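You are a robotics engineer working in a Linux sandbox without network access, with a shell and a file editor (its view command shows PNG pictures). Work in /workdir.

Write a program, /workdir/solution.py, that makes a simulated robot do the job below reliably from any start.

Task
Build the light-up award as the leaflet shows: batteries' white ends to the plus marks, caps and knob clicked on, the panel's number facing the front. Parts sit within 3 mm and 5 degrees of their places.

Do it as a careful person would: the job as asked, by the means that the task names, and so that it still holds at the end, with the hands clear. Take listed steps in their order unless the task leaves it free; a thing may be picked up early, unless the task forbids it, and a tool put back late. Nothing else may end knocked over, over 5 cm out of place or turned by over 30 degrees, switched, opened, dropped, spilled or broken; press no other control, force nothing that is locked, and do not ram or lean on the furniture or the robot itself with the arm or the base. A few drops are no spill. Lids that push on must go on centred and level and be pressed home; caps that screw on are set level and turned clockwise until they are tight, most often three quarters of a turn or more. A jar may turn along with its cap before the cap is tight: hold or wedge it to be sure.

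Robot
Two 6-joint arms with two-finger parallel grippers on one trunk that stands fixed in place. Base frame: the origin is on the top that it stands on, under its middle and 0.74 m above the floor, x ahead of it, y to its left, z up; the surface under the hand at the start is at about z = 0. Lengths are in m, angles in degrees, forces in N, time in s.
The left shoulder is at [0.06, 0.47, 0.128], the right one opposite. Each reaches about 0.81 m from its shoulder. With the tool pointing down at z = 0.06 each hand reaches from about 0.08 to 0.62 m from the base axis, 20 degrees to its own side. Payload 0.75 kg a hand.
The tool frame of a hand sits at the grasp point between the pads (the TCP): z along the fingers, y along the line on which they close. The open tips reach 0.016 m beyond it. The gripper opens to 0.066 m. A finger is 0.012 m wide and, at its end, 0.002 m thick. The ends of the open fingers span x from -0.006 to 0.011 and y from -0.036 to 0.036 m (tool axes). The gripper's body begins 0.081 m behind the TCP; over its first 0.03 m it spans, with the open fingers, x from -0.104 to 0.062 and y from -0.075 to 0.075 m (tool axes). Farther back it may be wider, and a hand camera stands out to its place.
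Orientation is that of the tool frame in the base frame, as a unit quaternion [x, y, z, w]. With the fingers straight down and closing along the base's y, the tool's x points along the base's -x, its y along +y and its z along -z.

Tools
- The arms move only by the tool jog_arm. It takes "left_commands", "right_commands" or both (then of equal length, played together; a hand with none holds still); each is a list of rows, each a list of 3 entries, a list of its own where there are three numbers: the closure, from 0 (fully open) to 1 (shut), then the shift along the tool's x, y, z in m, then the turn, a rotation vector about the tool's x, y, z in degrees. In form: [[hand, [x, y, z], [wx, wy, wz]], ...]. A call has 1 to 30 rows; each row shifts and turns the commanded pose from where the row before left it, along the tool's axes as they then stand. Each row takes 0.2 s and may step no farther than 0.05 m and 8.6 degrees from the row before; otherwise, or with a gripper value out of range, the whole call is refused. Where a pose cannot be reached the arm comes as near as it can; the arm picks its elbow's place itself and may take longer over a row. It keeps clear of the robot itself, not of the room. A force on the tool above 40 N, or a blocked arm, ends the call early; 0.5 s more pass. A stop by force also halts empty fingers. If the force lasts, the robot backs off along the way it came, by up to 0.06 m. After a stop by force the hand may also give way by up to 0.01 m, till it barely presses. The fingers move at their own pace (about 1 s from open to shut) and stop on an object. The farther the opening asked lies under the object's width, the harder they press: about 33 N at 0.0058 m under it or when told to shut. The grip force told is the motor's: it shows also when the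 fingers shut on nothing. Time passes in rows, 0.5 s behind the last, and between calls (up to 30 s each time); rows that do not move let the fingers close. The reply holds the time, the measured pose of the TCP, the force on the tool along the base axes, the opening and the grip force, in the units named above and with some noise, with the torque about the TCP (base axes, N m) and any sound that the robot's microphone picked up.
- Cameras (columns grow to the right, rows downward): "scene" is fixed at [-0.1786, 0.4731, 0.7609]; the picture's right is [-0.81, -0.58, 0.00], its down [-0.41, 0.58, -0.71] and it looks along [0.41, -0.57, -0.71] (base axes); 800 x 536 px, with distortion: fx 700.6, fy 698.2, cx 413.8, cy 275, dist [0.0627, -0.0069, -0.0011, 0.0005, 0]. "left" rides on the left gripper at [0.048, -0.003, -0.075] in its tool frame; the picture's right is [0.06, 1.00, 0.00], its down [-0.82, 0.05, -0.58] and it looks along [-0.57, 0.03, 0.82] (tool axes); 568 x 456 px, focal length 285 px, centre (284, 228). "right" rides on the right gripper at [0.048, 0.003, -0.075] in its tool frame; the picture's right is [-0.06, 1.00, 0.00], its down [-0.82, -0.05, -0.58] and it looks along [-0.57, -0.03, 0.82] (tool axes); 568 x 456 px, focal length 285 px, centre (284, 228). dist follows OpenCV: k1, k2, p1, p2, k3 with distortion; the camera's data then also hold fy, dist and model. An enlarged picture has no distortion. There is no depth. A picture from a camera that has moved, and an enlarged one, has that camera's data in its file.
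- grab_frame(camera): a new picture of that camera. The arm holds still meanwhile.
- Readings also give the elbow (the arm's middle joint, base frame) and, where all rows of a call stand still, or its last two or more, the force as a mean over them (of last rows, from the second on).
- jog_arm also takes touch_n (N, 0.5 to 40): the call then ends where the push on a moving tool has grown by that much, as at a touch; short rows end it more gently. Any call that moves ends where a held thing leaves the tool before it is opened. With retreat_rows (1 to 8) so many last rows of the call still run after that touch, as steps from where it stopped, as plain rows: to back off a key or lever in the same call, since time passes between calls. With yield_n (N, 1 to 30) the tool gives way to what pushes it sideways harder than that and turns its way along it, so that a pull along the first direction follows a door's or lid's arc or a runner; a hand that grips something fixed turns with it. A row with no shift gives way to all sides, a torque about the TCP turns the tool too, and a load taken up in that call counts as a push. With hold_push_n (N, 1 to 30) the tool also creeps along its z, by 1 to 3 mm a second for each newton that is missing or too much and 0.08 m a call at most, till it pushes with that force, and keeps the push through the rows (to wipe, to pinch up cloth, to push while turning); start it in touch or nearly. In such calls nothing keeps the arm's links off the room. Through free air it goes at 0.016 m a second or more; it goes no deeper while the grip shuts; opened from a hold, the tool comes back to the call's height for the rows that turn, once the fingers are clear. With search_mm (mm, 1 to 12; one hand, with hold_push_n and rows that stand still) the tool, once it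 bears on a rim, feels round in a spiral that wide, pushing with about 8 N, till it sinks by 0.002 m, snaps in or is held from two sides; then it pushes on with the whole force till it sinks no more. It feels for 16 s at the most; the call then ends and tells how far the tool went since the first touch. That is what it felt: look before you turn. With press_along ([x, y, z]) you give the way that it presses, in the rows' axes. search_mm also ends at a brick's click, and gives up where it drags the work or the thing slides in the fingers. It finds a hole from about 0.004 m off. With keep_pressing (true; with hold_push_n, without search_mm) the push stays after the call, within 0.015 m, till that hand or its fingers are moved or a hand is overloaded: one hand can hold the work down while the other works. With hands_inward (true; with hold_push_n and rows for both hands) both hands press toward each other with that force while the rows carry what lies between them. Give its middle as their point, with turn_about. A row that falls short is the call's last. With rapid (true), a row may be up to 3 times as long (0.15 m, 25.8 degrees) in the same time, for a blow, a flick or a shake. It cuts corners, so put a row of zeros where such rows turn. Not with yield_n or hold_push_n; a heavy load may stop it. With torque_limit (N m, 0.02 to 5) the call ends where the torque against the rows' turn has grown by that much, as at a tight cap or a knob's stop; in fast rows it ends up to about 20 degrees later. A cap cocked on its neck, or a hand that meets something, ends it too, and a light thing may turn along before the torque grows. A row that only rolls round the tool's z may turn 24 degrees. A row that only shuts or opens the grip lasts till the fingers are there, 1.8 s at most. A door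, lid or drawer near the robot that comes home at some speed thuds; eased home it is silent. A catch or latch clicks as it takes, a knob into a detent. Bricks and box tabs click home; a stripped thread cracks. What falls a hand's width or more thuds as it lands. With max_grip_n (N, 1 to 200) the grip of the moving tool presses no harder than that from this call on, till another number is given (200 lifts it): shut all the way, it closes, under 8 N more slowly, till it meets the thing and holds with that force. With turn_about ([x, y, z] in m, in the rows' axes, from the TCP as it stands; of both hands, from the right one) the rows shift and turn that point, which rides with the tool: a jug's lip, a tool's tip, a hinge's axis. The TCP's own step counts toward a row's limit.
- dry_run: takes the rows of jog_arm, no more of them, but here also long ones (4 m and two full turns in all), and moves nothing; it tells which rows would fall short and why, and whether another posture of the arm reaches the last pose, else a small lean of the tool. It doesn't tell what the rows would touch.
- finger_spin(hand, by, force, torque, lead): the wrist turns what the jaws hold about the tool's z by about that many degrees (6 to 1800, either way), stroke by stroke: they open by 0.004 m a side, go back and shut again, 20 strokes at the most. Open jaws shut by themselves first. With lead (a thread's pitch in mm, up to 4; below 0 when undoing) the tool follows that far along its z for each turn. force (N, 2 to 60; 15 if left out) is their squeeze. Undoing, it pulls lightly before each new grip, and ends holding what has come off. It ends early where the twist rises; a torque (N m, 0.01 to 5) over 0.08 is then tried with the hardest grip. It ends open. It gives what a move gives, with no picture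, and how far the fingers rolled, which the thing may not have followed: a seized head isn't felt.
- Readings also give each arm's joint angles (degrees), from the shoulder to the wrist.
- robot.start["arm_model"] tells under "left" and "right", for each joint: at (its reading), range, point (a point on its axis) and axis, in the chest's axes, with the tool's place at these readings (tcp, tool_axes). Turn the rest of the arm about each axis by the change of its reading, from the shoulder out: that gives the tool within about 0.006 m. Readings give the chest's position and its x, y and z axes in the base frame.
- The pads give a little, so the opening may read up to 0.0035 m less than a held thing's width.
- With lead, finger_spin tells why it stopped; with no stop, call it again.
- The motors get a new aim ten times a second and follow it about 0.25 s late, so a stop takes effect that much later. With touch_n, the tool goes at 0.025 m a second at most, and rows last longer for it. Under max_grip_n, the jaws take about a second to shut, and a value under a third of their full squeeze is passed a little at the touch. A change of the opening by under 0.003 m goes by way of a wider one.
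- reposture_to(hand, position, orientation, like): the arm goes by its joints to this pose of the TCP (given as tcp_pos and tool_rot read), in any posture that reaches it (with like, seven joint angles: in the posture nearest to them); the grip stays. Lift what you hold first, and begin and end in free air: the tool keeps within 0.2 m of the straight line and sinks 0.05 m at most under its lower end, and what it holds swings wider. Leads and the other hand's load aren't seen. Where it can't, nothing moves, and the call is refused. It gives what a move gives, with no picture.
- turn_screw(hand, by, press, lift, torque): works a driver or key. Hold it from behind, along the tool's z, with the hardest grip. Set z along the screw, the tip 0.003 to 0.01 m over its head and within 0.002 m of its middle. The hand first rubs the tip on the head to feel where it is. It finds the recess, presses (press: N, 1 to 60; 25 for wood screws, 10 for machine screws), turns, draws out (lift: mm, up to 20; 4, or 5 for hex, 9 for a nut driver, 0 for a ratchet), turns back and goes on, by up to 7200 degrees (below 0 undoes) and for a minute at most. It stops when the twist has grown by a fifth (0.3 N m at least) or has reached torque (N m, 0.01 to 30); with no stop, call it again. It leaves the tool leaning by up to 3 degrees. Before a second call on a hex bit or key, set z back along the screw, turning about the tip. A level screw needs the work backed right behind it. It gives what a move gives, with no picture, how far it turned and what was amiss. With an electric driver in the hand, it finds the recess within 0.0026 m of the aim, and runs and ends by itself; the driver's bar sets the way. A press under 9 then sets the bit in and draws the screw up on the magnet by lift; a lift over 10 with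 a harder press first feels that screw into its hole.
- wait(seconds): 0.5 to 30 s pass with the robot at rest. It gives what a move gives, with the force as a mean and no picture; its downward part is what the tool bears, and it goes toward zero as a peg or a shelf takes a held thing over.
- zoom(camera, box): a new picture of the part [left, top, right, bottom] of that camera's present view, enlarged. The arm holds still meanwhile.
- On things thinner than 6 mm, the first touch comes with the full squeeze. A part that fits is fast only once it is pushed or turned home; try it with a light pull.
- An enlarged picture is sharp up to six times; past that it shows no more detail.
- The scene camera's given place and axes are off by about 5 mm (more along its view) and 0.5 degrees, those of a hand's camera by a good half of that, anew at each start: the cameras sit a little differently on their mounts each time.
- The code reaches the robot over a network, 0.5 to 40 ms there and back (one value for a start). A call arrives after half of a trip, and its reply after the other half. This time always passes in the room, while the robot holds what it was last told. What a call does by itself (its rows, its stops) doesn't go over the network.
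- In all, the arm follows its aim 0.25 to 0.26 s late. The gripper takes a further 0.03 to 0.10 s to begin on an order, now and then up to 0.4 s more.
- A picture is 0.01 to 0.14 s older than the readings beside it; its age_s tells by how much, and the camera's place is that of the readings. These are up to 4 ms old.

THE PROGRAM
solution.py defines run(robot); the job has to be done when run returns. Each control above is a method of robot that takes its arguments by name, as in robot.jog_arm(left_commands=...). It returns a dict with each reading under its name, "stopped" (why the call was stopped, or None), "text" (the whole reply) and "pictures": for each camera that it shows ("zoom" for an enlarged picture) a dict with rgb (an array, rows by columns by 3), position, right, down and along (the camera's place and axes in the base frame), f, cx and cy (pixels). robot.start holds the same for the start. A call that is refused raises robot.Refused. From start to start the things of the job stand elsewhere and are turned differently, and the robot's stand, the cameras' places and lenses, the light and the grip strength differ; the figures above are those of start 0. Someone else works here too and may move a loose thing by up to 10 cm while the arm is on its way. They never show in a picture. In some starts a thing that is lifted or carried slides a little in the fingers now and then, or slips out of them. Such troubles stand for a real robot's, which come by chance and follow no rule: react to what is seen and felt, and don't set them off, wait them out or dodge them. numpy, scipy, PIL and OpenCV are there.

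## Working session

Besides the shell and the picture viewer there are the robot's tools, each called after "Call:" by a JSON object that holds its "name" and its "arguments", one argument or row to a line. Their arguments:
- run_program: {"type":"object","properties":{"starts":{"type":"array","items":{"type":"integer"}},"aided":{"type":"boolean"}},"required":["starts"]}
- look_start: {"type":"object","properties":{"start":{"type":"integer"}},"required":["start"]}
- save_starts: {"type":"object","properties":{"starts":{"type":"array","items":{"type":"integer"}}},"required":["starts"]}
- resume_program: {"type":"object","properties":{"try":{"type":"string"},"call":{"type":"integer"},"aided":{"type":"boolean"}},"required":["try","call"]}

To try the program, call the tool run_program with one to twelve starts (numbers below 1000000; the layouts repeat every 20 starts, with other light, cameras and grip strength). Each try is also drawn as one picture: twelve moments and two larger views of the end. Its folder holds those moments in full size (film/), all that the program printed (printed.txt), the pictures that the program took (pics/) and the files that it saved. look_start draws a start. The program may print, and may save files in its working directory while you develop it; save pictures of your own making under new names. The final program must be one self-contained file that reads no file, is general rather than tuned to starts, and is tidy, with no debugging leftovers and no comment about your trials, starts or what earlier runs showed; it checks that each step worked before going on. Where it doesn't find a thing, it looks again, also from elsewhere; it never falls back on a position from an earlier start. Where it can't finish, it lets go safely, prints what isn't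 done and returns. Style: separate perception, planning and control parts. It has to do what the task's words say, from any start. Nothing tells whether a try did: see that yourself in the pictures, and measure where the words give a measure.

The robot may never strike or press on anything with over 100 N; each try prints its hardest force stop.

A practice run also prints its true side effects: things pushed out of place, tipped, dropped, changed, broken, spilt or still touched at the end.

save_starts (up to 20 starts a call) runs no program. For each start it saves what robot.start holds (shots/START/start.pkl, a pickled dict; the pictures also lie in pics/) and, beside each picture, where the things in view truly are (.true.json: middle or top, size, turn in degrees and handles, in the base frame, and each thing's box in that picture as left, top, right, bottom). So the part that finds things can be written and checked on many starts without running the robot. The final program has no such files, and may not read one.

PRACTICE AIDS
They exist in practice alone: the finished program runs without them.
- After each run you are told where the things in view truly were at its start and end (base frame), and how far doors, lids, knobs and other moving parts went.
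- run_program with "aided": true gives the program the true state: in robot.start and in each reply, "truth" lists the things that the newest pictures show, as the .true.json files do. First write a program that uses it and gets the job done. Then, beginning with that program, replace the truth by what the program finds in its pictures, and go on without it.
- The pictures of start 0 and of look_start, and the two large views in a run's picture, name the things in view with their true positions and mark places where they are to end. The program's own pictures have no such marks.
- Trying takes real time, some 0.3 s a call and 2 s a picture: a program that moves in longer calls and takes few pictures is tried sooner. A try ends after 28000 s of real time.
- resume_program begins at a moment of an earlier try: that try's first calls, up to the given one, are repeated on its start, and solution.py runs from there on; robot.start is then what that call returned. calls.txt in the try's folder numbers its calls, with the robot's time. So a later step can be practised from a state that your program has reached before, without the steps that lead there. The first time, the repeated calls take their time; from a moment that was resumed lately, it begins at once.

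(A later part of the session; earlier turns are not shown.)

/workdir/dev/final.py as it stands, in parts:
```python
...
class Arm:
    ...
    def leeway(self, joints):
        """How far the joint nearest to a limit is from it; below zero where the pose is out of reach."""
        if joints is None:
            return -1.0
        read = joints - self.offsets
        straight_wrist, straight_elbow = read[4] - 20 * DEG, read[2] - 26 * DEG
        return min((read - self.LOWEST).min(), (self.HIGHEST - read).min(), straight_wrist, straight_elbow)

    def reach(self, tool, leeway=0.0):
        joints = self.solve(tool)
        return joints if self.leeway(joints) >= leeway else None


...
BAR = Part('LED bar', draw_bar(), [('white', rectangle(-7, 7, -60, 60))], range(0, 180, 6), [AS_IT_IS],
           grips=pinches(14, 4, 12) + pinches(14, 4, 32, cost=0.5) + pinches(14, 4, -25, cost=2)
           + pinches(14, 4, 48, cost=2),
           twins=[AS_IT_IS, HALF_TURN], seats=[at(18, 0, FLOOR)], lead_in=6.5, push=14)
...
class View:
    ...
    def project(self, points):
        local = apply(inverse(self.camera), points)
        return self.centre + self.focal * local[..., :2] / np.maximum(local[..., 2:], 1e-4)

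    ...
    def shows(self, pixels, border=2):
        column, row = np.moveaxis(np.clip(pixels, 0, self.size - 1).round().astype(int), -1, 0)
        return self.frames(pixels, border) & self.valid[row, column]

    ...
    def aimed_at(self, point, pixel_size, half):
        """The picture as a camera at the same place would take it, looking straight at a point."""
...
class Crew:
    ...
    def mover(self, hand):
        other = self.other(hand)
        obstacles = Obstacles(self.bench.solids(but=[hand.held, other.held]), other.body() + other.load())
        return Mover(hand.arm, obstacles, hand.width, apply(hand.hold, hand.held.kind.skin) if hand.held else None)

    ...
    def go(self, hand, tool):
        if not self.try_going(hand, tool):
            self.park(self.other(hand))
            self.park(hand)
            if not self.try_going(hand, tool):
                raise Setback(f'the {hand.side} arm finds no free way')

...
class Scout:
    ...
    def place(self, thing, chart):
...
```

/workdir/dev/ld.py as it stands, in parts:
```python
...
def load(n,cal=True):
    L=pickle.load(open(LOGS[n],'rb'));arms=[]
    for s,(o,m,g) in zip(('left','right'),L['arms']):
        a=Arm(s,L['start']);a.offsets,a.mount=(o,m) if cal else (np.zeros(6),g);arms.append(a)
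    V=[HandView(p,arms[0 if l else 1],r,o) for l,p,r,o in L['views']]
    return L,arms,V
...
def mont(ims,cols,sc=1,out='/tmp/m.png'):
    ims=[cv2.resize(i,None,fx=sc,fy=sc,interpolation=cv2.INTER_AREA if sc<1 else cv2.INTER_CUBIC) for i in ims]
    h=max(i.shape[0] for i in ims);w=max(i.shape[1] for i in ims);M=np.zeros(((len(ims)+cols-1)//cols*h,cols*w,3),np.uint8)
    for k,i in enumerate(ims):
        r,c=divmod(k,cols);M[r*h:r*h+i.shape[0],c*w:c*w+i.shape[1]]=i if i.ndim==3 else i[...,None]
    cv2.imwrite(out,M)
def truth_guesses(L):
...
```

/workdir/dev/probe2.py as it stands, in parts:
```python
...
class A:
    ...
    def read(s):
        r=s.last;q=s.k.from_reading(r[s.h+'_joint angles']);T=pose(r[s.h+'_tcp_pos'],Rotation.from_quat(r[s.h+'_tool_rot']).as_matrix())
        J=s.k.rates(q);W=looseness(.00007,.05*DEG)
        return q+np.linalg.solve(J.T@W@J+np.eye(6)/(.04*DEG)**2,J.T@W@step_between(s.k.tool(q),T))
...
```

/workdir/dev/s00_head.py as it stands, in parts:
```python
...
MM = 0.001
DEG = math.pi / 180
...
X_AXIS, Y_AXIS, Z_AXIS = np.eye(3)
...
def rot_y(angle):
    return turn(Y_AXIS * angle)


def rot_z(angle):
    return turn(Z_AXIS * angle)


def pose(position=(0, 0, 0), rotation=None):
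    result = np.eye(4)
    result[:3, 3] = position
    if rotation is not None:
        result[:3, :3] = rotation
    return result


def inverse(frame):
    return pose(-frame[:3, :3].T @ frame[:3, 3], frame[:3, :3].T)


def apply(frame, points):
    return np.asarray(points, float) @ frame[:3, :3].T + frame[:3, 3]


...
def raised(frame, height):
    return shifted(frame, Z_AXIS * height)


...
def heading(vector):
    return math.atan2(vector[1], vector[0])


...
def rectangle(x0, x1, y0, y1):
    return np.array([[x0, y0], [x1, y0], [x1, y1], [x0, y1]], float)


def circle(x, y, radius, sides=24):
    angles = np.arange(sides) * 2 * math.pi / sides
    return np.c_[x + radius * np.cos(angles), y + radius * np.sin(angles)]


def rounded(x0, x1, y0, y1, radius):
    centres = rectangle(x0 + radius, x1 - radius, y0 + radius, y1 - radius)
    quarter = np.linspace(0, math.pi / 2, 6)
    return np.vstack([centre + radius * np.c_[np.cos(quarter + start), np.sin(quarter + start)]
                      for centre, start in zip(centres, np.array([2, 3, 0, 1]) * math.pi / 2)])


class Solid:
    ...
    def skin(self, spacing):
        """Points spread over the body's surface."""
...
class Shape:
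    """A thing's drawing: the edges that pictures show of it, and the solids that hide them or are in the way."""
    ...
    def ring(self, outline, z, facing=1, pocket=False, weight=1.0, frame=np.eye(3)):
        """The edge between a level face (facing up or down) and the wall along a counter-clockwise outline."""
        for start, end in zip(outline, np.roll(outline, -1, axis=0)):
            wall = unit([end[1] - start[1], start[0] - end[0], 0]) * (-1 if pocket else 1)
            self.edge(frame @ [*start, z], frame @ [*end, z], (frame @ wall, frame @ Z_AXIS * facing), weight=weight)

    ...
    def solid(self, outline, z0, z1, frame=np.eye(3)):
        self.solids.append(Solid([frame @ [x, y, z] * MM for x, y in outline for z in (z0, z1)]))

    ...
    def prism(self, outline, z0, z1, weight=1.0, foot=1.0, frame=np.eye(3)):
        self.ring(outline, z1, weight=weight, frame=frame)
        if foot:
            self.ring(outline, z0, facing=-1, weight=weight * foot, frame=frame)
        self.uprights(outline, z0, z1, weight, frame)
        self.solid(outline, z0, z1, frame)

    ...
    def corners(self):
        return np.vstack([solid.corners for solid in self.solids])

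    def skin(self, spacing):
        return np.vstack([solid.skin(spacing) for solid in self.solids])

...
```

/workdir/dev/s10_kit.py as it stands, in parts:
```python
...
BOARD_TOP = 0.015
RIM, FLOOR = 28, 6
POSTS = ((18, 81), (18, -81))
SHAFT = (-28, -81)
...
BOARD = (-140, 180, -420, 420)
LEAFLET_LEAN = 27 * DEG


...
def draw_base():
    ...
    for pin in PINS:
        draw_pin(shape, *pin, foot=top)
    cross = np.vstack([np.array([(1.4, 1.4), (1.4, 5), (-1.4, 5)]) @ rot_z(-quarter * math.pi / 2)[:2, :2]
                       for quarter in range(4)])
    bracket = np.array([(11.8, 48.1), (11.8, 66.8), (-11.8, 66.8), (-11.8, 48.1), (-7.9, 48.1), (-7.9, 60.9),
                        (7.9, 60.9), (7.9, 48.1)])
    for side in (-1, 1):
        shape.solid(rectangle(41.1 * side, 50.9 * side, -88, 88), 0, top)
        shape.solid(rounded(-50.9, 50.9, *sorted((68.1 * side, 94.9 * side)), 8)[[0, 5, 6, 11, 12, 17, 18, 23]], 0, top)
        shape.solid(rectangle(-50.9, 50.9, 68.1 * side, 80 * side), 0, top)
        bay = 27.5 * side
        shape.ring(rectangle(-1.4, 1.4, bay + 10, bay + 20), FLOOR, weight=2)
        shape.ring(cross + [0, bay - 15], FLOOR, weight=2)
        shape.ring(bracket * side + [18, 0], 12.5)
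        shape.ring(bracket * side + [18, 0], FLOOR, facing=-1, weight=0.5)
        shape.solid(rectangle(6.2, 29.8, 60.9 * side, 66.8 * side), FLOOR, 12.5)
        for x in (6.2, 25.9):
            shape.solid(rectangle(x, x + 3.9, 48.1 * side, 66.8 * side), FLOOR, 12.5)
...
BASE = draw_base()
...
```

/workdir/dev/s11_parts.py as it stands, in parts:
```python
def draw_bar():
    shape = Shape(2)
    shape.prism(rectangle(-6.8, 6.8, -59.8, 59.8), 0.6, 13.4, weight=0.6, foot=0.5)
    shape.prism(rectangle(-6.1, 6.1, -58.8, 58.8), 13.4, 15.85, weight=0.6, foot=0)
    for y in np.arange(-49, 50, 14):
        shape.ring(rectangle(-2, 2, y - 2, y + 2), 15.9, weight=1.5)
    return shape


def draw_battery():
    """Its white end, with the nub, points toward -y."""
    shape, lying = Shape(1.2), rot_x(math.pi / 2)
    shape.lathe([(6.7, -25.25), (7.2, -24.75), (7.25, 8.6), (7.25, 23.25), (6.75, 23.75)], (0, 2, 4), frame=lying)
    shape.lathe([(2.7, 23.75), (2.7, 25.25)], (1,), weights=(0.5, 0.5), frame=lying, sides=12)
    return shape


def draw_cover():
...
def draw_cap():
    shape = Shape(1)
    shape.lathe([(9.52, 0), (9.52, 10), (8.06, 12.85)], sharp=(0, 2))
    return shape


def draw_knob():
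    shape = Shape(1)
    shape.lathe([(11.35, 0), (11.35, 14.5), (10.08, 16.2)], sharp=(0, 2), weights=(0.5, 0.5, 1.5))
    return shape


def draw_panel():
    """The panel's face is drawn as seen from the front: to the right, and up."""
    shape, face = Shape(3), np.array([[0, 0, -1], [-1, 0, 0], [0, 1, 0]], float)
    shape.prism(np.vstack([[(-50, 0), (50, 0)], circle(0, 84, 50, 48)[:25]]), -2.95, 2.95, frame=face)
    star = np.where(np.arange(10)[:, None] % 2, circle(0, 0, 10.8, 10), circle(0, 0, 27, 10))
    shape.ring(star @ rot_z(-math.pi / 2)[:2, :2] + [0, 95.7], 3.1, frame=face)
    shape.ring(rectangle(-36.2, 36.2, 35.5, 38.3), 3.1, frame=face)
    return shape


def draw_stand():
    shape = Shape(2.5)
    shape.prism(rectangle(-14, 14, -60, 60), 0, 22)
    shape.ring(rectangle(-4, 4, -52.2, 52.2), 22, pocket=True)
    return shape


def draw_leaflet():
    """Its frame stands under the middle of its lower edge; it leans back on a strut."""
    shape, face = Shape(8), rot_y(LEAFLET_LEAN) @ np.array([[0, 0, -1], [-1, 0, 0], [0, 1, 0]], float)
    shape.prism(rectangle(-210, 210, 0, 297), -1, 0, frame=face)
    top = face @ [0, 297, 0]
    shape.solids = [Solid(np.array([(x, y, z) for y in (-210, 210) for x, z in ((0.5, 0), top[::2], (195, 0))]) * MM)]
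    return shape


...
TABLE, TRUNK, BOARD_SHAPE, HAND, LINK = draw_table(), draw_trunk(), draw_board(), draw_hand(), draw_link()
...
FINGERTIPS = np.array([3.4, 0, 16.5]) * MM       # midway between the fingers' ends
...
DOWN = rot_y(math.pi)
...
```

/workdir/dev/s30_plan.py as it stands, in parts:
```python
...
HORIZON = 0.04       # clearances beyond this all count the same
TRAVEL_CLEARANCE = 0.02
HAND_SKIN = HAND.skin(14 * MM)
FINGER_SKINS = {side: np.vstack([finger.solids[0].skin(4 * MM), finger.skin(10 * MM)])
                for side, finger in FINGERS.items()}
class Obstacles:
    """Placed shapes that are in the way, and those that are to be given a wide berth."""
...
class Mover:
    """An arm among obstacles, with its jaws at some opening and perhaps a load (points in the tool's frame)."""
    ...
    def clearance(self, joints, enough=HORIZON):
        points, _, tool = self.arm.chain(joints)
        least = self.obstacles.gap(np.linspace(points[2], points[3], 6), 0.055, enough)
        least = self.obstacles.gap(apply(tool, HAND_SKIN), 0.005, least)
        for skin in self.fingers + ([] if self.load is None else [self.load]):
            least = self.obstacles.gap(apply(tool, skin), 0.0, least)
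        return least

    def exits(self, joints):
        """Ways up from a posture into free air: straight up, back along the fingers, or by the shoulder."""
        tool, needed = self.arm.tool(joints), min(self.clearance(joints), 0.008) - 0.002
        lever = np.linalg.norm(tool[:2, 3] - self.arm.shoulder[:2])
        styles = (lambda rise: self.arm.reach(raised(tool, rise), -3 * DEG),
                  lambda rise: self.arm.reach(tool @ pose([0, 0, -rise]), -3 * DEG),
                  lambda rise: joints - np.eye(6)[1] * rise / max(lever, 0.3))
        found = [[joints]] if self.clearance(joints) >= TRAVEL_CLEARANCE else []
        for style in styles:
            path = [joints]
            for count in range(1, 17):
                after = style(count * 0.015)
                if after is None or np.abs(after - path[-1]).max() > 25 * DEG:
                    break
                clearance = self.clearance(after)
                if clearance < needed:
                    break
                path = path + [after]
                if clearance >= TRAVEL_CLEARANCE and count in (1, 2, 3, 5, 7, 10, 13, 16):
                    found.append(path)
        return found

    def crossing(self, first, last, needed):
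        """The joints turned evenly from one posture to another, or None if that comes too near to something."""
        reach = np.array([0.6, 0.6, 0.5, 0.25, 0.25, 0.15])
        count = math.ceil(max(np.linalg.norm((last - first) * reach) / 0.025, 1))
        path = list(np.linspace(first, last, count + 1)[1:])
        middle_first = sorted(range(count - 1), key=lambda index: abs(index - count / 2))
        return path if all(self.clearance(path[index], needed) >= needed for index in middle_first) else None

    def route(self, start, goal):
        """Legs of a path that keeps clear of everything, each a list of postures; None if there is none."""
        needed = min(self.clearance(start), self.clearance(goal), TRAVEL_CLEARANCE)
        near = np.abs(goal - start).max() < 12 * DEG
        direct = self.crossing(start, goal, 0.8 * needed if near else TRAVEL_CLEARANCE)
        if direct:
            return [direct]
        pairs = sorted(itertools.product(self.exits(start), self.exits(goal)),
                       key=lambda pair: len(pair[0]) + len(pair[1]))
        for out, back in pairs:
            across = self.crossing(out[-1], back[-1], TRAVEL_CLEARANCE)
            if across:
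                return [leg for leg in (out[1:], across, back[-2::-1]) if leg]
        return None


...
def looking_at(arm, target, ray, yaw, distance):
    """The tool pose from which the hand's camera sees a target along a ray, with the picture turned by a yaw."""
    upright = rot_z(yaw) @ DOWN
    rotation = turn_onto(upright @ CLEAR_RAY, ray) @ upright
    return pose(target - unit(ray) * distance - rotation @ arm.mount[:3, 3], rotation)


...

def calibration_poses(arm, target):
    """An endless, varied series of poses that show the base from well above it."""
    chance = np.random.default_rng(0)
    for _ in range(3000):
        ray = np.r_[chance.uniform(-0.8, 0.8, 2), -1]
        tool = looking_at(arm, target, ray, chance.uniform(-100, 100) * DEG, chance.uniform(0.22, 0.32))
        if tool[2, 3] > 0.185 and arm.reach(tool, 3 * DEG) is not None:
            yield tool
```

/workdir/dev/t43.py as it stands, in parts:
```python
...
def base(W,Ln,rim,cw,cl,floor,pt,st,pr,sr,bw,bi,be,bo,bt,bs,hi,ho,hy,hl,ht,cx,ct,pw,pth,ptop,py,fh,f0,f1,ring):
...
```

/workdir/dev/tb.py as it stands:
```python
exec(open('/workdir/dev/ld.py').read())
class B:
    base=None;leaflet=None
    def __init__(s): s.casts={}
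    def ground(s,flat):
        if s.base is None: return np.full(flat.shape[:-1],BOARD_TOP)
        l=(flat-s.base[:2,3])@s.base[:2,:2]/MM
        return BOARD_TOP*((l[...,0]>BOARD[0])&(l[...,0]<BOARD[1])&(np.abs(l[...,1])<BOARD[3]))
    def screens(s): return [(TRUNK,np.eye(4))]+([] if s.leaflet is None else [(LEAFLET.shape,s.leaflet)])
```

```bash
cd /workdir; cat dev/t52.py; cat dev/ld.py; cat dev/t32.py; cat dev/t31.py; tail -20 runs/014_start103/calls.txt | cut -c1-150; ls runs
```

```text
exec(open('/workdir/dev/ld.py').read())
import re
L,arms,V=load(103,False)
raw={int(m[1]):eval(m[2]) for m in re.finditer(r'\[(\d+)\]\s+RAW jog_arm \S+ (\[.*?\])',open('/workdir/runs/016_start103/log.txt').read())}
calls=[434,437,439,441,445,447]
ims=[]
for st in(False,True):
  PANEL.shape.see_through=st
  for k,c in enumerate(calls):
    C=lfit('016_start103',3+2*k);P=lfit('016_start103',4+2*k)
    b=C['place']@at(z=-28);drift=np.array(raw[c])-raw[431]
    for e in ([0,0,0],[.002,-.003,.003]):
        g=shifted(P['guess'],drift+e)
        f=match_shape(P['view'],PANEL.shape,[g],.008,looseness(3*MM,1.5*DEG),P['blockers'])
        print(st,(90,70,50,30,110,130)[k],'sup %.2f n %d'%(f.support,f.count),(step_between(b,shifted(f.place,-drift))/np.r_[[MM]*3,[DEG]*3]),f.spread()[:3]/MM)
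    if st and k in(1,2,4): ims.append(overlay(P['view'],[(PANEL.shape,f.place)],P['blockers'],1.4))
mont(ims,3)
import pickle,glob,time
for f in('s00_head','s05_kin','s10_kit','s11_parts','s12_kinds','s20_fit','s22_find','s25_cal','s30_plan'): exec(open(f'/workdir/dev/{f}.py').read())
np.set_printoptions(precision=2,suppress=True,linewidth=200)
LOGS={int(p.split('start')[1].split('/')[0]):p for p in sorted(glob.glob('/workdir/runs/00[89]_start*/log.pkl'))}
def load(n,cal=True):
    L=pickle.load(open(LOGS[n],'rb'));arms=[]
    for s,(o,m,g) in zip(('left','right'),L['arms']):
        a=Arm(s,L['start']);a.offsets,a.mount=(o,m) if cal else (np.zeros(6),g);arms.append(a)
    V=[HandView(p,arms[0 if l else 1],r,o) for l,p,r,o in L['views']]
    return L,arms,V
def overlay(view,items,blockers=(),scale=1,im=None):
    if im is None: im=cv2.resize(view.rgb[...,::-1],None,fx=scale,fy=scale,interpolation=cv2.INTER_CUBIC)
    for k,(sh,pl) in enumerate(items):
        s=EdgeSamples(view,sh,pl,blockers)
        for u in s.pixels: cv2.circle(im,tuple((((u+.5)*scale-.5)*16).round().astype(int).tolist()),12,[(0,255,0),(255,0,255),(255,255,0),(0,0,255)][k%4],-1,cv2.LINE_AA,4)
    return im
def mont(ims,cols,sc=1,out='/tmp/m.png'):
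    ims=[cv2.resize(i,None,fx=sc,fy=sc,interpolation=cv2.INTER_AREA if sc<1 else cv2.INTER_CUBIC) for i in ims]
    h=max(i.shape[0] for i in ims);w=max(i.shape[1] for i in ims);M=np.zeros(((len(ims)+cols-1)//cols*h,cols*w,3),np.uint8)
    for k,i in enumerate(ims):
        r,c=divmod(k,cols);M[r*h:r*h+i.shape[0],c*w:c*w+i.shape[1]]=i if i.ndim==3 else i[...,None]
    cv2.imwrite(out,M)
def truth_guesses(L):
    tb=[t for t in L['truth'] if t['name']=='light kit board'][0]['centre'];d=L['base'][:3,3]-[tb[0]-.02,tb[1],.015]
    out=[]
    for t in L['truth']:
        c=np.array(t['centre'])+d;y=t['yaw']*DEG+math.pi/2;n=t['name']
        if n=='led bar': out.append((n,BAR,[pose(c,rot_z(y)@rot_y(r))@pose([0,0,-.008]) for r in((0,) if t['tilt']<45 else (math.pi/2,-math.pi/2))]))
        if n=='teal battery': out.append((n,BATTERY,[pose(c,rot_z(y+r)) for r in(0,math.pi)]))
        if n=='slotted cover': out.append((n,COVER,[pose(c-[0,0,.011],rot_z(y+r)) for r in(0,math.pi)]))
        if n=='dome cap': out.append((n,CAP,[pose(c-[0,0,.007])]))
        if n=='dimmer knob': out.append((n,KNOB,[pose(c-[0,0,.008])]))
        if n=='light base': out.append((n,BASE_KIND,[L['base']]))
        if n=='light-up award leaflet': out.append((n,LEAFLET,[pose([*c[:2],0],rot_z(y))@pose([-.0965,0,0])]))
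        if n=='engraved panel': out.append(('stand',STAND,[pose([*c[:2],.015])]))
    return out
SH=dict(bar=BAR.shape,battery=BATTERY.shape,cover=COVER.shape,cap=CAP.shape,knob=KNOB.shape,panel=PANEL.shape,base=BASE,stand=STAND.shape,leaflet=LEAFLET.shape,hand=HAND,link=LINK,f1=FINGERS[1]);SH['f-1']=FINGERS[-1];SH.update({'pin%d'%i:p for i,p in enumerate(PIN_SHAPES)})
def lfit(run,n):
    d=pickle.load(open(f'/workdir/runs/{run}/fits/{n:03d}.pkl','rb'))
    v=View(cv2.imdecode(d['png'],1),d['camera'],d['focal'],d['centre'],source=d['source'])
    if d['tool'] is not None:
        v.tool=d['tool'];v.add_riders(fingers_at(inverse(v.camera)@v.tool,d['opening']))
    d['view']=v;d['blockers']=[(SH[s],p) for s,p in d['blockers']];return d
def crop(im,view,pts,scale,m=15):
    u=view.project(pts)*scale;a=np.maximum(u.min(0)-m*scale,0).astype(int);b=(u.max(0)+m*scale).astype(int);return im[a[1]:b[1],a[0]:b[0]]
exec(open('/workdir/dev/ld.py').read());exec(open('/workdir/dev/s32_grasp.py').read())
import json,sys
def bench_of(n):
    S=pickle.load(open(f'/workdir/shots/{n}/start.pkl','rb'));arms=[Arm(s,S) for s in('left','right')]
    T={}
    for c in('scene','left','right'):
        j=json.load(open(f'/workdir/shots/{n}/pics/000_{c}.true.json'));j=j if isinstance(j,list) else j.get('things',j.get('truth'))
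        for t in j: T[(t['name'],tuple(t['centre']))]=t
    T=list(T.values());c=([t['centre'] for t in T if t['name']=='light base']+[np.array(t['centre'])-[.135,.25,0] for t in T if t['name']=='engraved panel']+[np.array(t['centre'])-[.02,0,0] for t in T if t['name']=='light kit board'])[0];bd=[c[0]+.02,c[1],0];T.append(dict(name='light kit board',centre=bd,yaw=0))
    L=dict(truth=T,base=pose([bd[0]-.02,bd[1],.015]));G=truth_guesses(L);b=Bench();b.base.place=L['base']
    b.leaflet.place=pose([bd[0]+.195,bd[1],0]);b.stand.place=shifted(b.base.place,[.135,.25,0]);b.parts[-1].place=b.stand.place
    for _,k,g in G:
        if k is LEAFLET: b.leaflet.place=g[0]
        for t in b.parts:
            if t.kind is k and t.place is None:
                t.place=g[0]
                if k is BAR and len(g)>1: t.place=pose(apply(g[0],[0,0,.008])-[0,0,.0075],rot_z(heading(g[0][:3,1])-math.pi/2))
                break
    return arms,b
if __name__=='__main__':
  for n in range(int(sys.argv[1]),20,2):
    try: arms,b=bench_of(n)
    except IndexError: print(n,'skip');continue
    print(n,end=': ');t0=time.time()
    for k in ORDER:
        for t,seat in zip(b.of_kind(k),k.seats):
            goal=b.base.place@seat
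            if t.place is None: print('?',end=' | ');continue
            for fl in([AS_IT_IS,HALF_TURN] if k in(BATTERY,COVER) else [AS_IT_IS]):
                t.place=t.place@fl;h,d=plan_way(arms,b,t,goal)
                print('%s%s%d/%.1f'%('' if d else '*%d'%(h.grip.width*1e3),h.arm.side[0],round(angle_between(h.grip.tool[:3,2],-Z_AXIS)/DEG),h.cost) if h else 'NONE',end=' ')
            print(end='| ');t.place=goal
    print('%.0fs'%(time.time()-t0))
exec(open('/workdir/dev/tb.py').read())
import sys
for n in list(LOGS)[int(sys.argv[1])::2]:
    L,arms,V=load(n);G=truth_guesses(L);b=B();S=[]
    for a in arms:
        vs=[v for v in V if v.arm is a][:8];b.casts[a.side]=colour_cast(vs);S+=vs
    b.base=L['base'];print(n,end=' ');t0=time.time();C=Chart(b,S)
    for kind in(LEAFLET,BASE_KIND,STAND,BAR,BATTERY,COVER,CAP,KNOB):
        tr=[g[0] for _,k,g in G if k is kind];sp=list(itertools.islice(C.spots(kind),6))
        d=lambda p:min([np.linalg.norm(p[:2,3]-t[:2,3])*1e3 for t in tr]+[999])
        good=[s for s,p in sp if d(p)<25];bad=[s for s,p in sp if d(p)>=25]
        taken=[];o=''
        for t in range(max(1,len(tr))):
            f=C.find(kind,taken=taken)
            if f: taken.append(f.place);o+=' %.2f/%d'%(f.support,d(f.place))
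            else: o+=' NONE'
        if kind is LEAFLET and f: b.leaflet=f.place;C=Chart(b,S)
        print('%s %.2f>%.2f%s |'%(kind.name[-4:],min(good[:len(tr)]+[9]),max(bad+[0]),o),end=' ')
    print('%.0fs'%(time.time()-t0))
557 772.0 s jog_arm
558 773.2 s jog_arm
559 774.3 s jog_arm
560 775.5 s jog_arm
561 776.6 s jog_arm
562 777.8 s jog_arm
563 778.9 s jog_arm
564 780.1 s jog_arm
565 781.2 s jog_arm
566 782.4 s jog_arm
567 783.5 s jog_arm
568 784.6 s jog_arm
569 785.8 s jog_arm
570 787.0 s jog_arm
571 788.1 s jog_arm
572 789.2 s jog_arm
573 790.4 s jog_arm
574 791.5 s jog_arm
575 791.6 s zoom
576 793.2 s jog_arm
002_start13
003_start0
004_start3
004_start5
005_start0
005_start2
005_start7
006_start17
006_start5
007_start15
007_start7
008_start106
008_start109
009_start100
009_start101
009_start103
009_start104
009_start108
009_start109
009_start112
009_start115
009_start117
009_start118
010_start103
010_start115
011_start103
012_start103
013_start103
014_start103
015_start103
016_start103
017_start103
018_start103
019_start103
020_start103
021_start0
```

```bash
cd /workdir/dev; cat > t60.py <<'E'
exec(open('/workdir/dev/ld.py').read())
ims=[]
for n in (106,108,112,100):
    L,arms,V=load(n);G=truth_guesses(L);g=[g for _,k,g in G if k is BAR][0][0]
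    c=apply(g,BAR.middle);pts=apply(g,BAR.shape.corners())
    vs=[v for v in V if v.shows(v.project(pts)).all()]
    vs.sort(key=lambda v:np.linalg.norm(v.eye-c));print(n,len(vs))
    for v in vs[:6]:
        a=v.aimed_at(c,0.0007,95);ims.append(a.rgb[...,::-1].astype(np.uint8))
    ims+= [np.zeros((191,191,3),np.uint8)]*(6-len(vs[:6]))
mont(ims,6,1)
E
python t60.py; python - <<'E'
import cv2,numpy as np
a=[cv2.imread('/workdir/runs/014_start103/fits/%03d.jpg'%i) for i in (1,8)]
import pickle
a=[cv2.imdecode(pickle.load(open('/workdir/runs/014_start103/fits/%03d.pkl'%i,'rb'))['png'],1)[...,::-1] for i in (1,8)]
m=cv2.imread('/tmp/m.png');b=np.hstack(a);print(m.shape,b.shape)
b=cv2.resize(b,(m.shape[1],int(b.shape[0]*m.shape[1]/b.shape[1])));cv2.imwrite('/tmp/m.png',np.vstack([m,b]))
E
```

```text
106 10
108 1
112 3
100 14
(764, 1146, 3) (456, 1136, 3)
```

View /tmp/m.png

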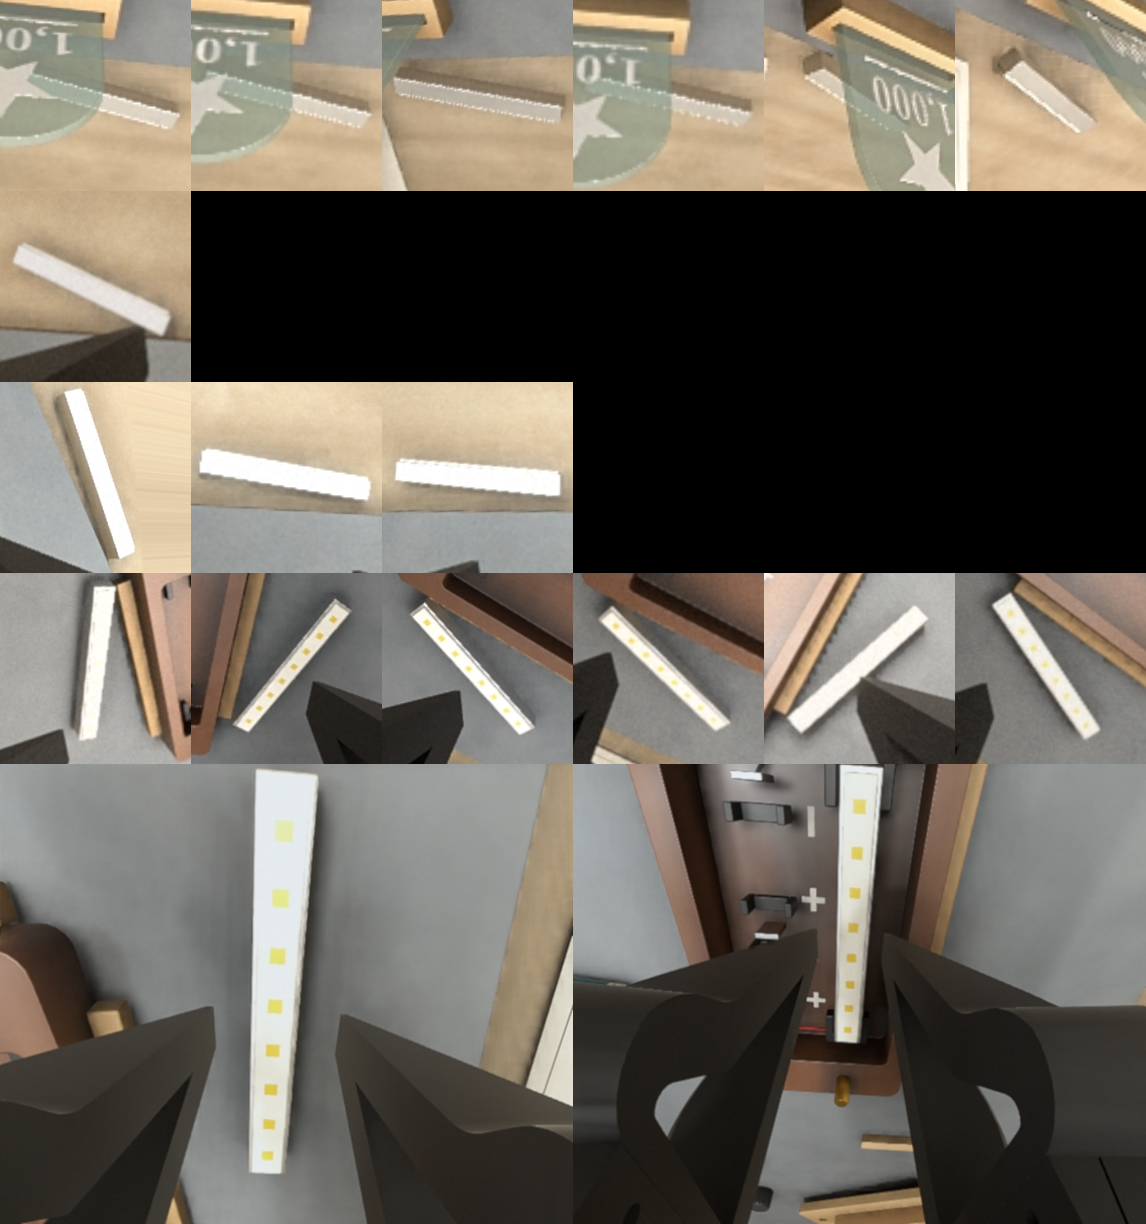

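```bash
cd /workdir/dev; mkdir -p old1; cp s??_*.py dbg.py old1/; python - <<'E'
import re
def sub(f,a,b,n=1):
    s=open(f).read();assert s.count(a)>=1,(f,a);open(f,'w').write(s.replace(a,b) if n==0 else s.replace(a,b,n))
sub('s11_parts.py',"shape, face = Shape(3), np.array([[0, 0, -1], [-1, 0, 0], [0, 1, 0]], float)\n    shape.prism(np.vstack([[(-50, 0), (50, 0)], circle(0, 84, 50, 48)[:25]]), -2.95, 2.95, frame=face)",
"shape, face = Shape(3, see_through=True), UPRIGHT_FACE\n    shape.prism(np.vstack([[(-50, 0), (50, 0)], circle(0, 84, 50, 48)[:25]]), -2.95, 2.95, frame=face)")
sub('s11_parts.py','''    """The panel's face is drawn as seen from the front: to the right, and up."""\n''','')
sub('s11_parts.py',"rot_y(LEAFLET_LEAN) @ np.array([[0, 0, -1], [-1, 0, 0], [0, 1, 0]], float)","rot_y(LEAFLET_LEAN) @ UPRIGHT_FACE")
sub('s10_kit.py',"LEAFLET_LEAN = 27 * DEG\n","LED_PITCH, LED_LEVEL = 14, 15.9\nSTAND_DEPTH = 22\nLEAFLET_LEAN = 27 * DEG\nUPRIGHT_FACE = np.array([[0, 0, -1], [-1, 0, 0], [0, 1, 0]], float)     # seen from the front: right, up, hither\n")
sub('s11_parts.py',"for y in np.arange(-49, 50, 14):\n        shape.ring(rectangle(-2, 2, y - 2, y + 2), 15.9, weight=1.5)","for y in np.arange(-3.5, 4) * LED_PITCH:\n        shape.ring(rectangle(-2, 2, y - 2, y + 2), LED_LEVEL, weight=1.5)")
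sub('s11_parts.py',"shape.prism(rectangle(-14, 14, -60, 60), 0, 22)\n    shape.ring(rectangle(-4, 4, -52.2, 52.2), 22, pocket=True)","shape.prism(rectangle(-14, 14, -60, 60), 0, STAND_DEPTH)\n    shape.ring(rectangle(-4, 4, -52.2, 52.2), STAND_DEPTH, pocket=True)")
sub('s10_kit.py',"        shape.solid(rounded(-50.9, 50.9, *sorted((68.1 * side, 94.9 * side)), 8)[[0, 5, 6, 11, 12, 17, 18, 23]], 0, top)\n",
"        end = rounded(-50.9, 50.9, *sorted((68.1 * side, 94.9 * side)), 8)\n        shape.solid(end[[0, 5, 6, 11, 12, 17, 18, 23]], 0, top)\n")
E
cat > s12_kinds.py <<'E'


def at(x=0, y=0, z=0, rotation=None):
    return pose(np.array([x, y, z]) * MM, rotation)


class Kind:
    """A kind of thing: its drawing, its look from above as (paint, outline) patches, the yaws at which that look is
    sought, and the poses in which the thing rests on the ground under it."""

    def __init__(self, name, shape, patches, yaws, rests):
        self.name, self.shape, self.patches, self.rests = name, shape, patches, rests
        self.yaws = np.array(yaws) * DEG
        corners = shape.corners()
        self.middle = (corners.min(axis=0) + corners.max(axis=0)) / 2
        self.radius = np.linalg.norm(corners - self.middle, axis=1).max()


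class Part(Kind):
    """A kind of part of the kit.

    twins: the turns that leave the part as it is; seats: where it belongs, in the base's frame; lead_in: how far above
    its seat it first meets it; play: how far off it still goes in there, along x and y (mm) and about x, y and z
    (degrees); push: the force that sends it home; clicks: whether it is heard to snap in."""

    def __init__(self, *look, grips, twins, seats, lead_in, play, push, clicks=False):
        super().__init__(*look)
        self.grips = sorted(grips, key=lambda grip: grip.cost)
        self.twins, self.seats, self.lead_in = twins, seats, lead_in * MM
        self.play, self.push, self.clicks = play, push, clicks
        self.skin = self.shape.skin(8 * MM)
        self.foot, self.top = (np.r_[self.middle[:2], end(self.skin[:, 2])] for end in (min, max))


# The tool's pose in the part's frame, the part's width there, and the openings for taking it and for letting it go.
Grip = collections.namedtuple('Grip', 'tool width taking leaving cost')


def pinches(width, depth, along=0, centre=(0, 0), yaw=90, gap=14, cost=0.0):
    """Grips from above with the fingertips at a depth and some way toward the camera, leaning by various tilts."""
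    return [Grip(at(*centre, depth + 5 * abs(math.sin(tilt * DEG)), rot_z((yaw + side) * DEG) @ DOWN)
                 @ at(along, rotation=rot_y(tilt * DEG)) @ pose(-FINGERTIPS),
                 width * MM, (width + gap) * MM, (width + 0.6 * gap) * MM, cost + (tilt / 20) ** 2)
            for side in (0, 180) for tilt in (0, -10, 10, -20, 20, -28, 28, -35, 35, -42, 42)]


AS_IT_IS, HALF_TURN = at(), at(rotation=rot_z(math.pi))
ANY_YAW = [at(rotation=rot_z(yaw * DEG)) for yaw in range(0, 360, 15)]
BAR_ON_ITS_SIDE, BAR_UPSIDE_DOWN = at(-8, 0, 7, rot_y(90 * DEG)), at(0, 0, 16, rot_y(180 * DEG))

BASE_KIND = Kind('base', BASE, [('walnut', rectangle(-51, 51, -95, 95))], range(0, 180, 5), [AS_IT_IS, HALF_TURN])
LEAFLET = Kind('leaflet', draw_leaflet(), [('paper', rectangle(4, 14, -210, 210))], range(-30, 31, 2), [AS_IT_IS])
STAND = Kind('stand', draw_stand(), [('pine', rectangle(-14, 14, -60, 60))], range(0, 180, 10), [AS_IT_IS])
BAR = Part('LED bar', draw_bar(), [('white', rectangle(-7, 7, -60, 60))], range(0, 180, 6), [AS_IT_IS],
           grips=pinches(14, 4, 12) + pinches(14, 4, 32, cost=0.5) + pinches(14, 4, -25, cost=2)
           + pinches(14, 4, 48, cost=2),
           twins=[AS_IT_IS, HALF_TURN], seats=[at(18, 0, FLOOR)], lead_in=6.5, play=(1, 1, 3, 5, 1), push=14)
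BATTERY = Part('battery', draw_battery(), [('teal', rectangle(-7, 7, -9, 25)), ('white', rectangle(-7, 7, -24, -9))],
               range(0, 360, 12), [at(z=7.25)],
               grips=pinches(14.5, -4.5) + pinches(50.5, -4.5, yaw=0, cost=1) + pinches(14.5, -4.5, 15, cost=1)
               + pinches(14.5, -4.5, -15, cost=1),
               twins=[AS_IT_IS], seats=[at(-18, 27.5, 17.25), at(-18, -27.5, 17.25)], lead_in=10.5,
               play=(1, 1.1, 5, 6, 3), push=14, clicks=True)
COVER = Part('cover', draw_cover(), [('pine', rectangle(-51, 51, -95, 95))], range(0, 180, 5),
             [at(z=6), at(z=6) @ HALF_TURN],
             grips=pinches(24, 10.5, centre=(18, 0)), twins=[AS_IT_IS], seats=[at(z=RIM)], lead_in=16,
             play=(1, 1, 3, 4, 0.7), push=12)
CAP = Part('cap', draw_cap(), [('brass', circle(0, 0, 9.5))], [0], [AS_IT_IS],
           grips=pinches(19, 3.5), twins=ANY_YAW, seats=[at(*post, 36) for post in POSTS], lead_in=8,
           play=(0.7, 0.7, 5, 5, 60), push=22, clicks=True)
KNOB = Part('knob', draw_knob(), [('dark', circle(0, 0, 11.4))], [0], [AS_IT_IS],
            grips=pinches(22.8, 5), twins=ANY_YAW, seats=[at(*SHAFT, 36)], lead_in=9,
            play=(0.7, 0.7, 5, 5, 60), push=22, clicks=True)
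PANEL = Part('panel', draw_panel(), [], [0], [AS_IT_IS],
             grips=pinches(6, 85, gap=30), twins=[AS_IT_IS], seats=[at(18, 0, 22)], lead_in=28,
             play=(0.55, 0.85, 4, 4, 0.7), push=12)
ORDER = (BAR, BATTERY, COVER, CAP, KNOB, PANEL)


class Thing:
    """Something on the table: its place, if known, and its seat in the base's frame once it is built in."""

    def __init__(self, kind):
        self.kind, self.place, self.seat = kind, None, None
        self.last_seen = None

    def lose(self, near):
        self.place, self.last_seen = None, near[:3, 3]


class Bench:
    """All that is known of the table."""

    def __init__(self):
        self.base, self.leaflet, self.stand = Thing(BASE_KIND), Thing(LEAFLET), Thing(STAND)
        self.parts = [Thing(kind) for kind in ORDER for _ in kind.seats]
        self.casts = {}

    def of_kind(self, kind):
        return [thing for thing in self.parts if thing.kind is kind]

    @property
    def covered(self):
        return self.of_kind(COVER)[0].seat is not None

    def placed(self, but=()):
        """The shapes of all known things, each with its pose."""
        return [(thing.kind.shape, thing.place) for thing in [self.base, self.leaflet, self.stand] + self.parts
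                if thing.place is not None and thing not in but]

    def solids(self, but=()):
        board = [] if self.base.place is None else [(BOARD_SHAPE, self.base.place)]
        return [(TABLE, AS_IT_IS), (TRUNK, AS_IT_IS)] + board + self.placed(but)

    def screens(self):
        """What is left out of the pictures when things are sought."""
        return [(TRUNK, AS_IT_IS)] + ([] if self.leaflet.place is None else [(LEAFLET.shape, self.leaflet.place)])

    def ground(self, flat):
        """The height of the table, the board or the base at each point."""
        if self.base.place is None:
            return np.full(flat.shape[:-1], BOARD_TOP)
        x, y = np.moveaxis((flat - self.base.place[:2, 3]) @ self.base.place[:2, :2], -1, 0) / MM
        on_board = (x > BOARD[0]) & (x < BOARD[1]) & (y > BOARD[2]) & (y < BOARD[3])
        on_base = (np.abs(x) < 51) & (np.abs(y) < 95)
        return BOARD_TOP * on_board + (RIM + 8 if self.covered else 2 * FLOOR) * MM * on_base

    def grounded(self, kind, place):
        """A roughly measured pose, set level on the ground; the cover may lean on a rail and is left as it is."""
        if kind is COVER:
            return place
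        ground = self.ground(place[:2, 3]) if kind is not LEAFLET else 0.0
        return pose([*place[:2, 3], ground], rot_z(heading(place[:3, 1]) - math.pi / 2)) @ kind.rests[0]
E
python - <<'E'
def sub(f,a,b,n=1):
    f='/workdir/dev/'+f;s=open(f).read();assert s.count(a)>=1,(f,a);open(f,'w').write(s.replace(a,b) if n==0 else s.replace(a,b,n))
# planning: headroom and vantage poses
sub('s30_plan.py',"TRAVEL_CLEARANCE = 0.02\n","TRAVEL_CLEARANCE = 0.02\nSTRAY_TOP = BOARD_TOP + 0.012       # as high as things may lie that have been moved unseen\n")
sub('s30_plan.py','''    def exits(self, joints):''','''    def headroom(self, joints, enough=HORIZON):
        """The clearance, also from whatever may lie about on the table."""
        riding = np.vstack(self.fingers + ([] if self.load is None else [self.load]))
        return self.clearance(joints, min(enough, apply(self.arm.tool(joints), riding)[:, 2].min() - STRAY_TOP))

    def exits(self, joints):''')
sub('s30_plan.py',"found = [[joints]] if self.clearance(joints) >= TRAVEL_CLEARANCE else []","found = [[joints]] if self.headroom(joints) >= TRAVEL_CLEARANCE else []")
sub('s30_plan.py','''                clearance = self.clearance(after)
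                if clearance < needed:
                    break
                path = path + [after]
                if clearance >= TRAVEL_CLEARANCE and count in (1, 2, 3, 5, 7, 10, 13, 16):''','''                if self.clearance(after, needed) < needed:
                    break
                path = path + [after]
                if count in (1, 2, 3, 5, 7, 10, 13, 16) and self.headroom(after) >= TRAVEL_CLEARANCE:''')
sub('s30_plan.py',"return path if all(self.clearance(path[index], needed) >= needed for index in middle_first) else None","return path if all(self.headroom(path[index], needed) >= needed for index in middle_first) else None")
sub('s30_plan.py',"needed = min(self.clearance(start), self.clearance(goal), TRAVEL_CLEARANCE)","needed = min(self.headroom(start), self.headroom(goal), TRAVEL_CLEARANCE)")
sub('s30_plan.py',"direct = self.crossing(start, goal, 0.8 * needed if near else TRAVEL_CLEARANCE)","direct = self.crossing(start, goal, 0.8 * needed if near and needed > 0 else TRAVEL_CLEARANCE)")
s=open('/workdir/dev/s30_plan.py').read();i=s.index('def calibration_poses')
s=s[:i]+'''def varied_poses(arm, target, chance):
    """A long, varied series of poses that show a target from well above it."""
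    for _ in range(3000):
        ray = np.r_[chance.uniform(-0.8, 0.8, 2), -1]
        tool = looking_at(arm, target, ray, chance.uniform(-100, 100) * DEG, chance.uniform(0.22, 0.32))
        if tool[2, 3] > 0.185 and arm.reach(tool, 3 * DEG) is not None:
            yield tool


def vantage_poses(mover, target, azimuths, dips, distances):
    """Free poses from which a hand's camera sees a target; the earlier angles and distances are preferred."""
    options = itertools.product(enumerate(azimuths), enumerate(dips), enumerate(distances))
    for option in sorted(options, key=lambda option: sum(rank for rank, _ in option)):
        azimuth, dip, distance = (value for _, value in option)
        for yaw in range(0, 360, 30):
            tool = looking_at(mover.arm, target, rot_z(azimuth) @ rot_y(dip) @ X_AXIS, yaw * DEG, distance)
            joints = mover.arm.reach(tool, 3 * DEG)
            if joints is not None and mover.headroom(joints) > TRAVEL_CLEARANCE:
                yield tool
'''
open('/workdir/dev/s30_plan.py','w').write(s)
E
cat > s32_grasp.py <<'E'


# ======================================================================================================================
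# Planning: which hand takes a part, and how
# ======================================================================================================================

HOVER = 0.04            # the height above a grasp or a seat from which the hand looks at it
DETOUR_COST = 2.0
TOPPLING_ROLL = 56 * DEG        # past the bar's tipping point, with the gripper's body just clear of the board

# Start and goal are poses of the part; a handling that is not final ends at a stop on the board.
Handling = collections.namedtuple('Handling', 'arm grip start goal cost final', defaults=[False])


def strain(mover, tool):
    """How awkward it is to come down to a tool pose; infinite where it cannot be done."""
    postures = [mover.arm.reach(raised(tool, height), 2 * DEG) for height in (0, 4 * MM, HOVER / 2, HOVER + 0.01)]
    if any(joints is None for joints in postures) or mover.clearance(postures[0], 1 * MM) < 1 * MM:
        return math.inf
    gap = HORIZON
    for joints in postures[1:]:
        gap = mover.clearance(joints, gap)
    return (3.5 * MM / max(gap, 1e-6)) ** 4 + (6 * DEG / min(mover.arm.leeway(joints) for joints in postures)) ** 2


def easiest(mover, places, grip):
    """The least strain with which a grip can be had at one of some places, and that place."""
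    return min(((strain(mover, place @ grip.tool), place) for place in places), key=lambda option: option[0],
               default=(math.inf, None))


def plan_handling(arms, obstacles, grips, starts, goals, bound=20.0):
    """The easiest way to bring a part from one of some poses to one of some others in one go, or None."""
    best = None
    for grip, arm in itertools.product(grips, arms):
        if grip.cost >= bound:
            break
        taking, start = easiest(Mover(arm, obstacles, grip.taking), starts, grip)
        if grip.cost + taking < bound:
            leaving, goal = easiest(Mover(arm, obstacles, grip.leaving), goals, grip)
            if grip.cost + taking + leaving < bound:
                bound = grip.cost + taking + leaving
                best = Handling(arm, grip, start, goal, bound)
    return best


def free_spots(bench, thing, count):
    """Frames on the board, at various yaws, where a thing could lie with room around it; near to the base first."""
    around = Obstacles(bench.solids(but=[thing]), above=BOARD_TOP + 1 * MM)
    grid = sorted(itertools.product((-105, -55, 0, 55, 105), range(-300, 301, 50)), key=lambda spot: math.hypot(*spot))
    centres = [bench.base.place @ at(*spot) for spot in grid]
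    roomy = [centre for centre in centres if around.gap(raised(centre, 3 * MM)[None, :3, 3]) > 0.03]
    spots = [centre @ yaw for centre in roomy for yaw in ANY_YAW[::3]]
    skins = [apply(spot @ thing.kind.rests[0], thing.kind.skin) for spot in spots]
    return [spot for spot, skin in zip(spots, skins)
            if around.gap(skin) > 0.015 and bench.ground(skin[:, :2]).all()][:count]


def plan_toppling(arms, bench, bar):
    """A handling that takes a fallen bar by its upper edge and sets it down rolled past its tipping point."""
    rest, width, height = (BAR_ON_ITS_SIDE, 16, 14) if bar.place[2, 2] > -0.5 else (BAR_UPSIDE_DOWN, 14, 16)
    grips = [grip._replace(tool=inverse(rest) @ grip.tool) for along in (10, 30, -25, 48)
             for grip in pinches(width, height - 6, along, gap=10, cost=(along / 40) ** 2)]
    tipped = pose(rotation=rot_y(-TOPPLING_ROLL)) @ rest
    tipped = raised(tipped, 4 * MM - apply(tipped, BAR.skin)[:, 2].min())
    return plan_handling(arms, Obstacles(bench.solids(but=[bar])), sorted(grips, key=lambda grip: grip.cost),
                         [bar.place], [spot @ tipped for spot in free_spots(bench, bar, 160)])


def plan_way(arms, bench, thing, seat):
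    """The first handling on a part's easiest way to a seat, or None."""
    kind, obstacles = thing.kind, Obstacles(bench.solids(but=[thing]))
    if kind is BAR and thing.place[2, 2] < 0.7:
        return plan_toppling(arms, bench, thing)

    def between(start, goal, bound):
        return plan_handling(arms, obstacles, kind.grips, [start @ twin for twin in kind.twins],
                             [goal @ twin for twin in kind.twins], bound)

    direct = between(thing.place, seat, 20.0)
    best, bound = (direct._replace(final=True), direct.cost) if direct else (None, 20.0)
    for spot in free_spots(bench, thing, 80) if kind is not PANEL else ():
        stop = spot @ kind.rests[0]
        onward = between(stop, seat, min(bound - DETOUR_COST - 1, 3.0))
        first = onward and between(thing.place, stop, bound - DETOUR_COST - onward.cost)
        if first:
            best = first._replace(cost=first.cost + onward.cost + DETOUR_COST)
            bound = best.cost - 0.2
    return best
E
```

```text
(no output)
```

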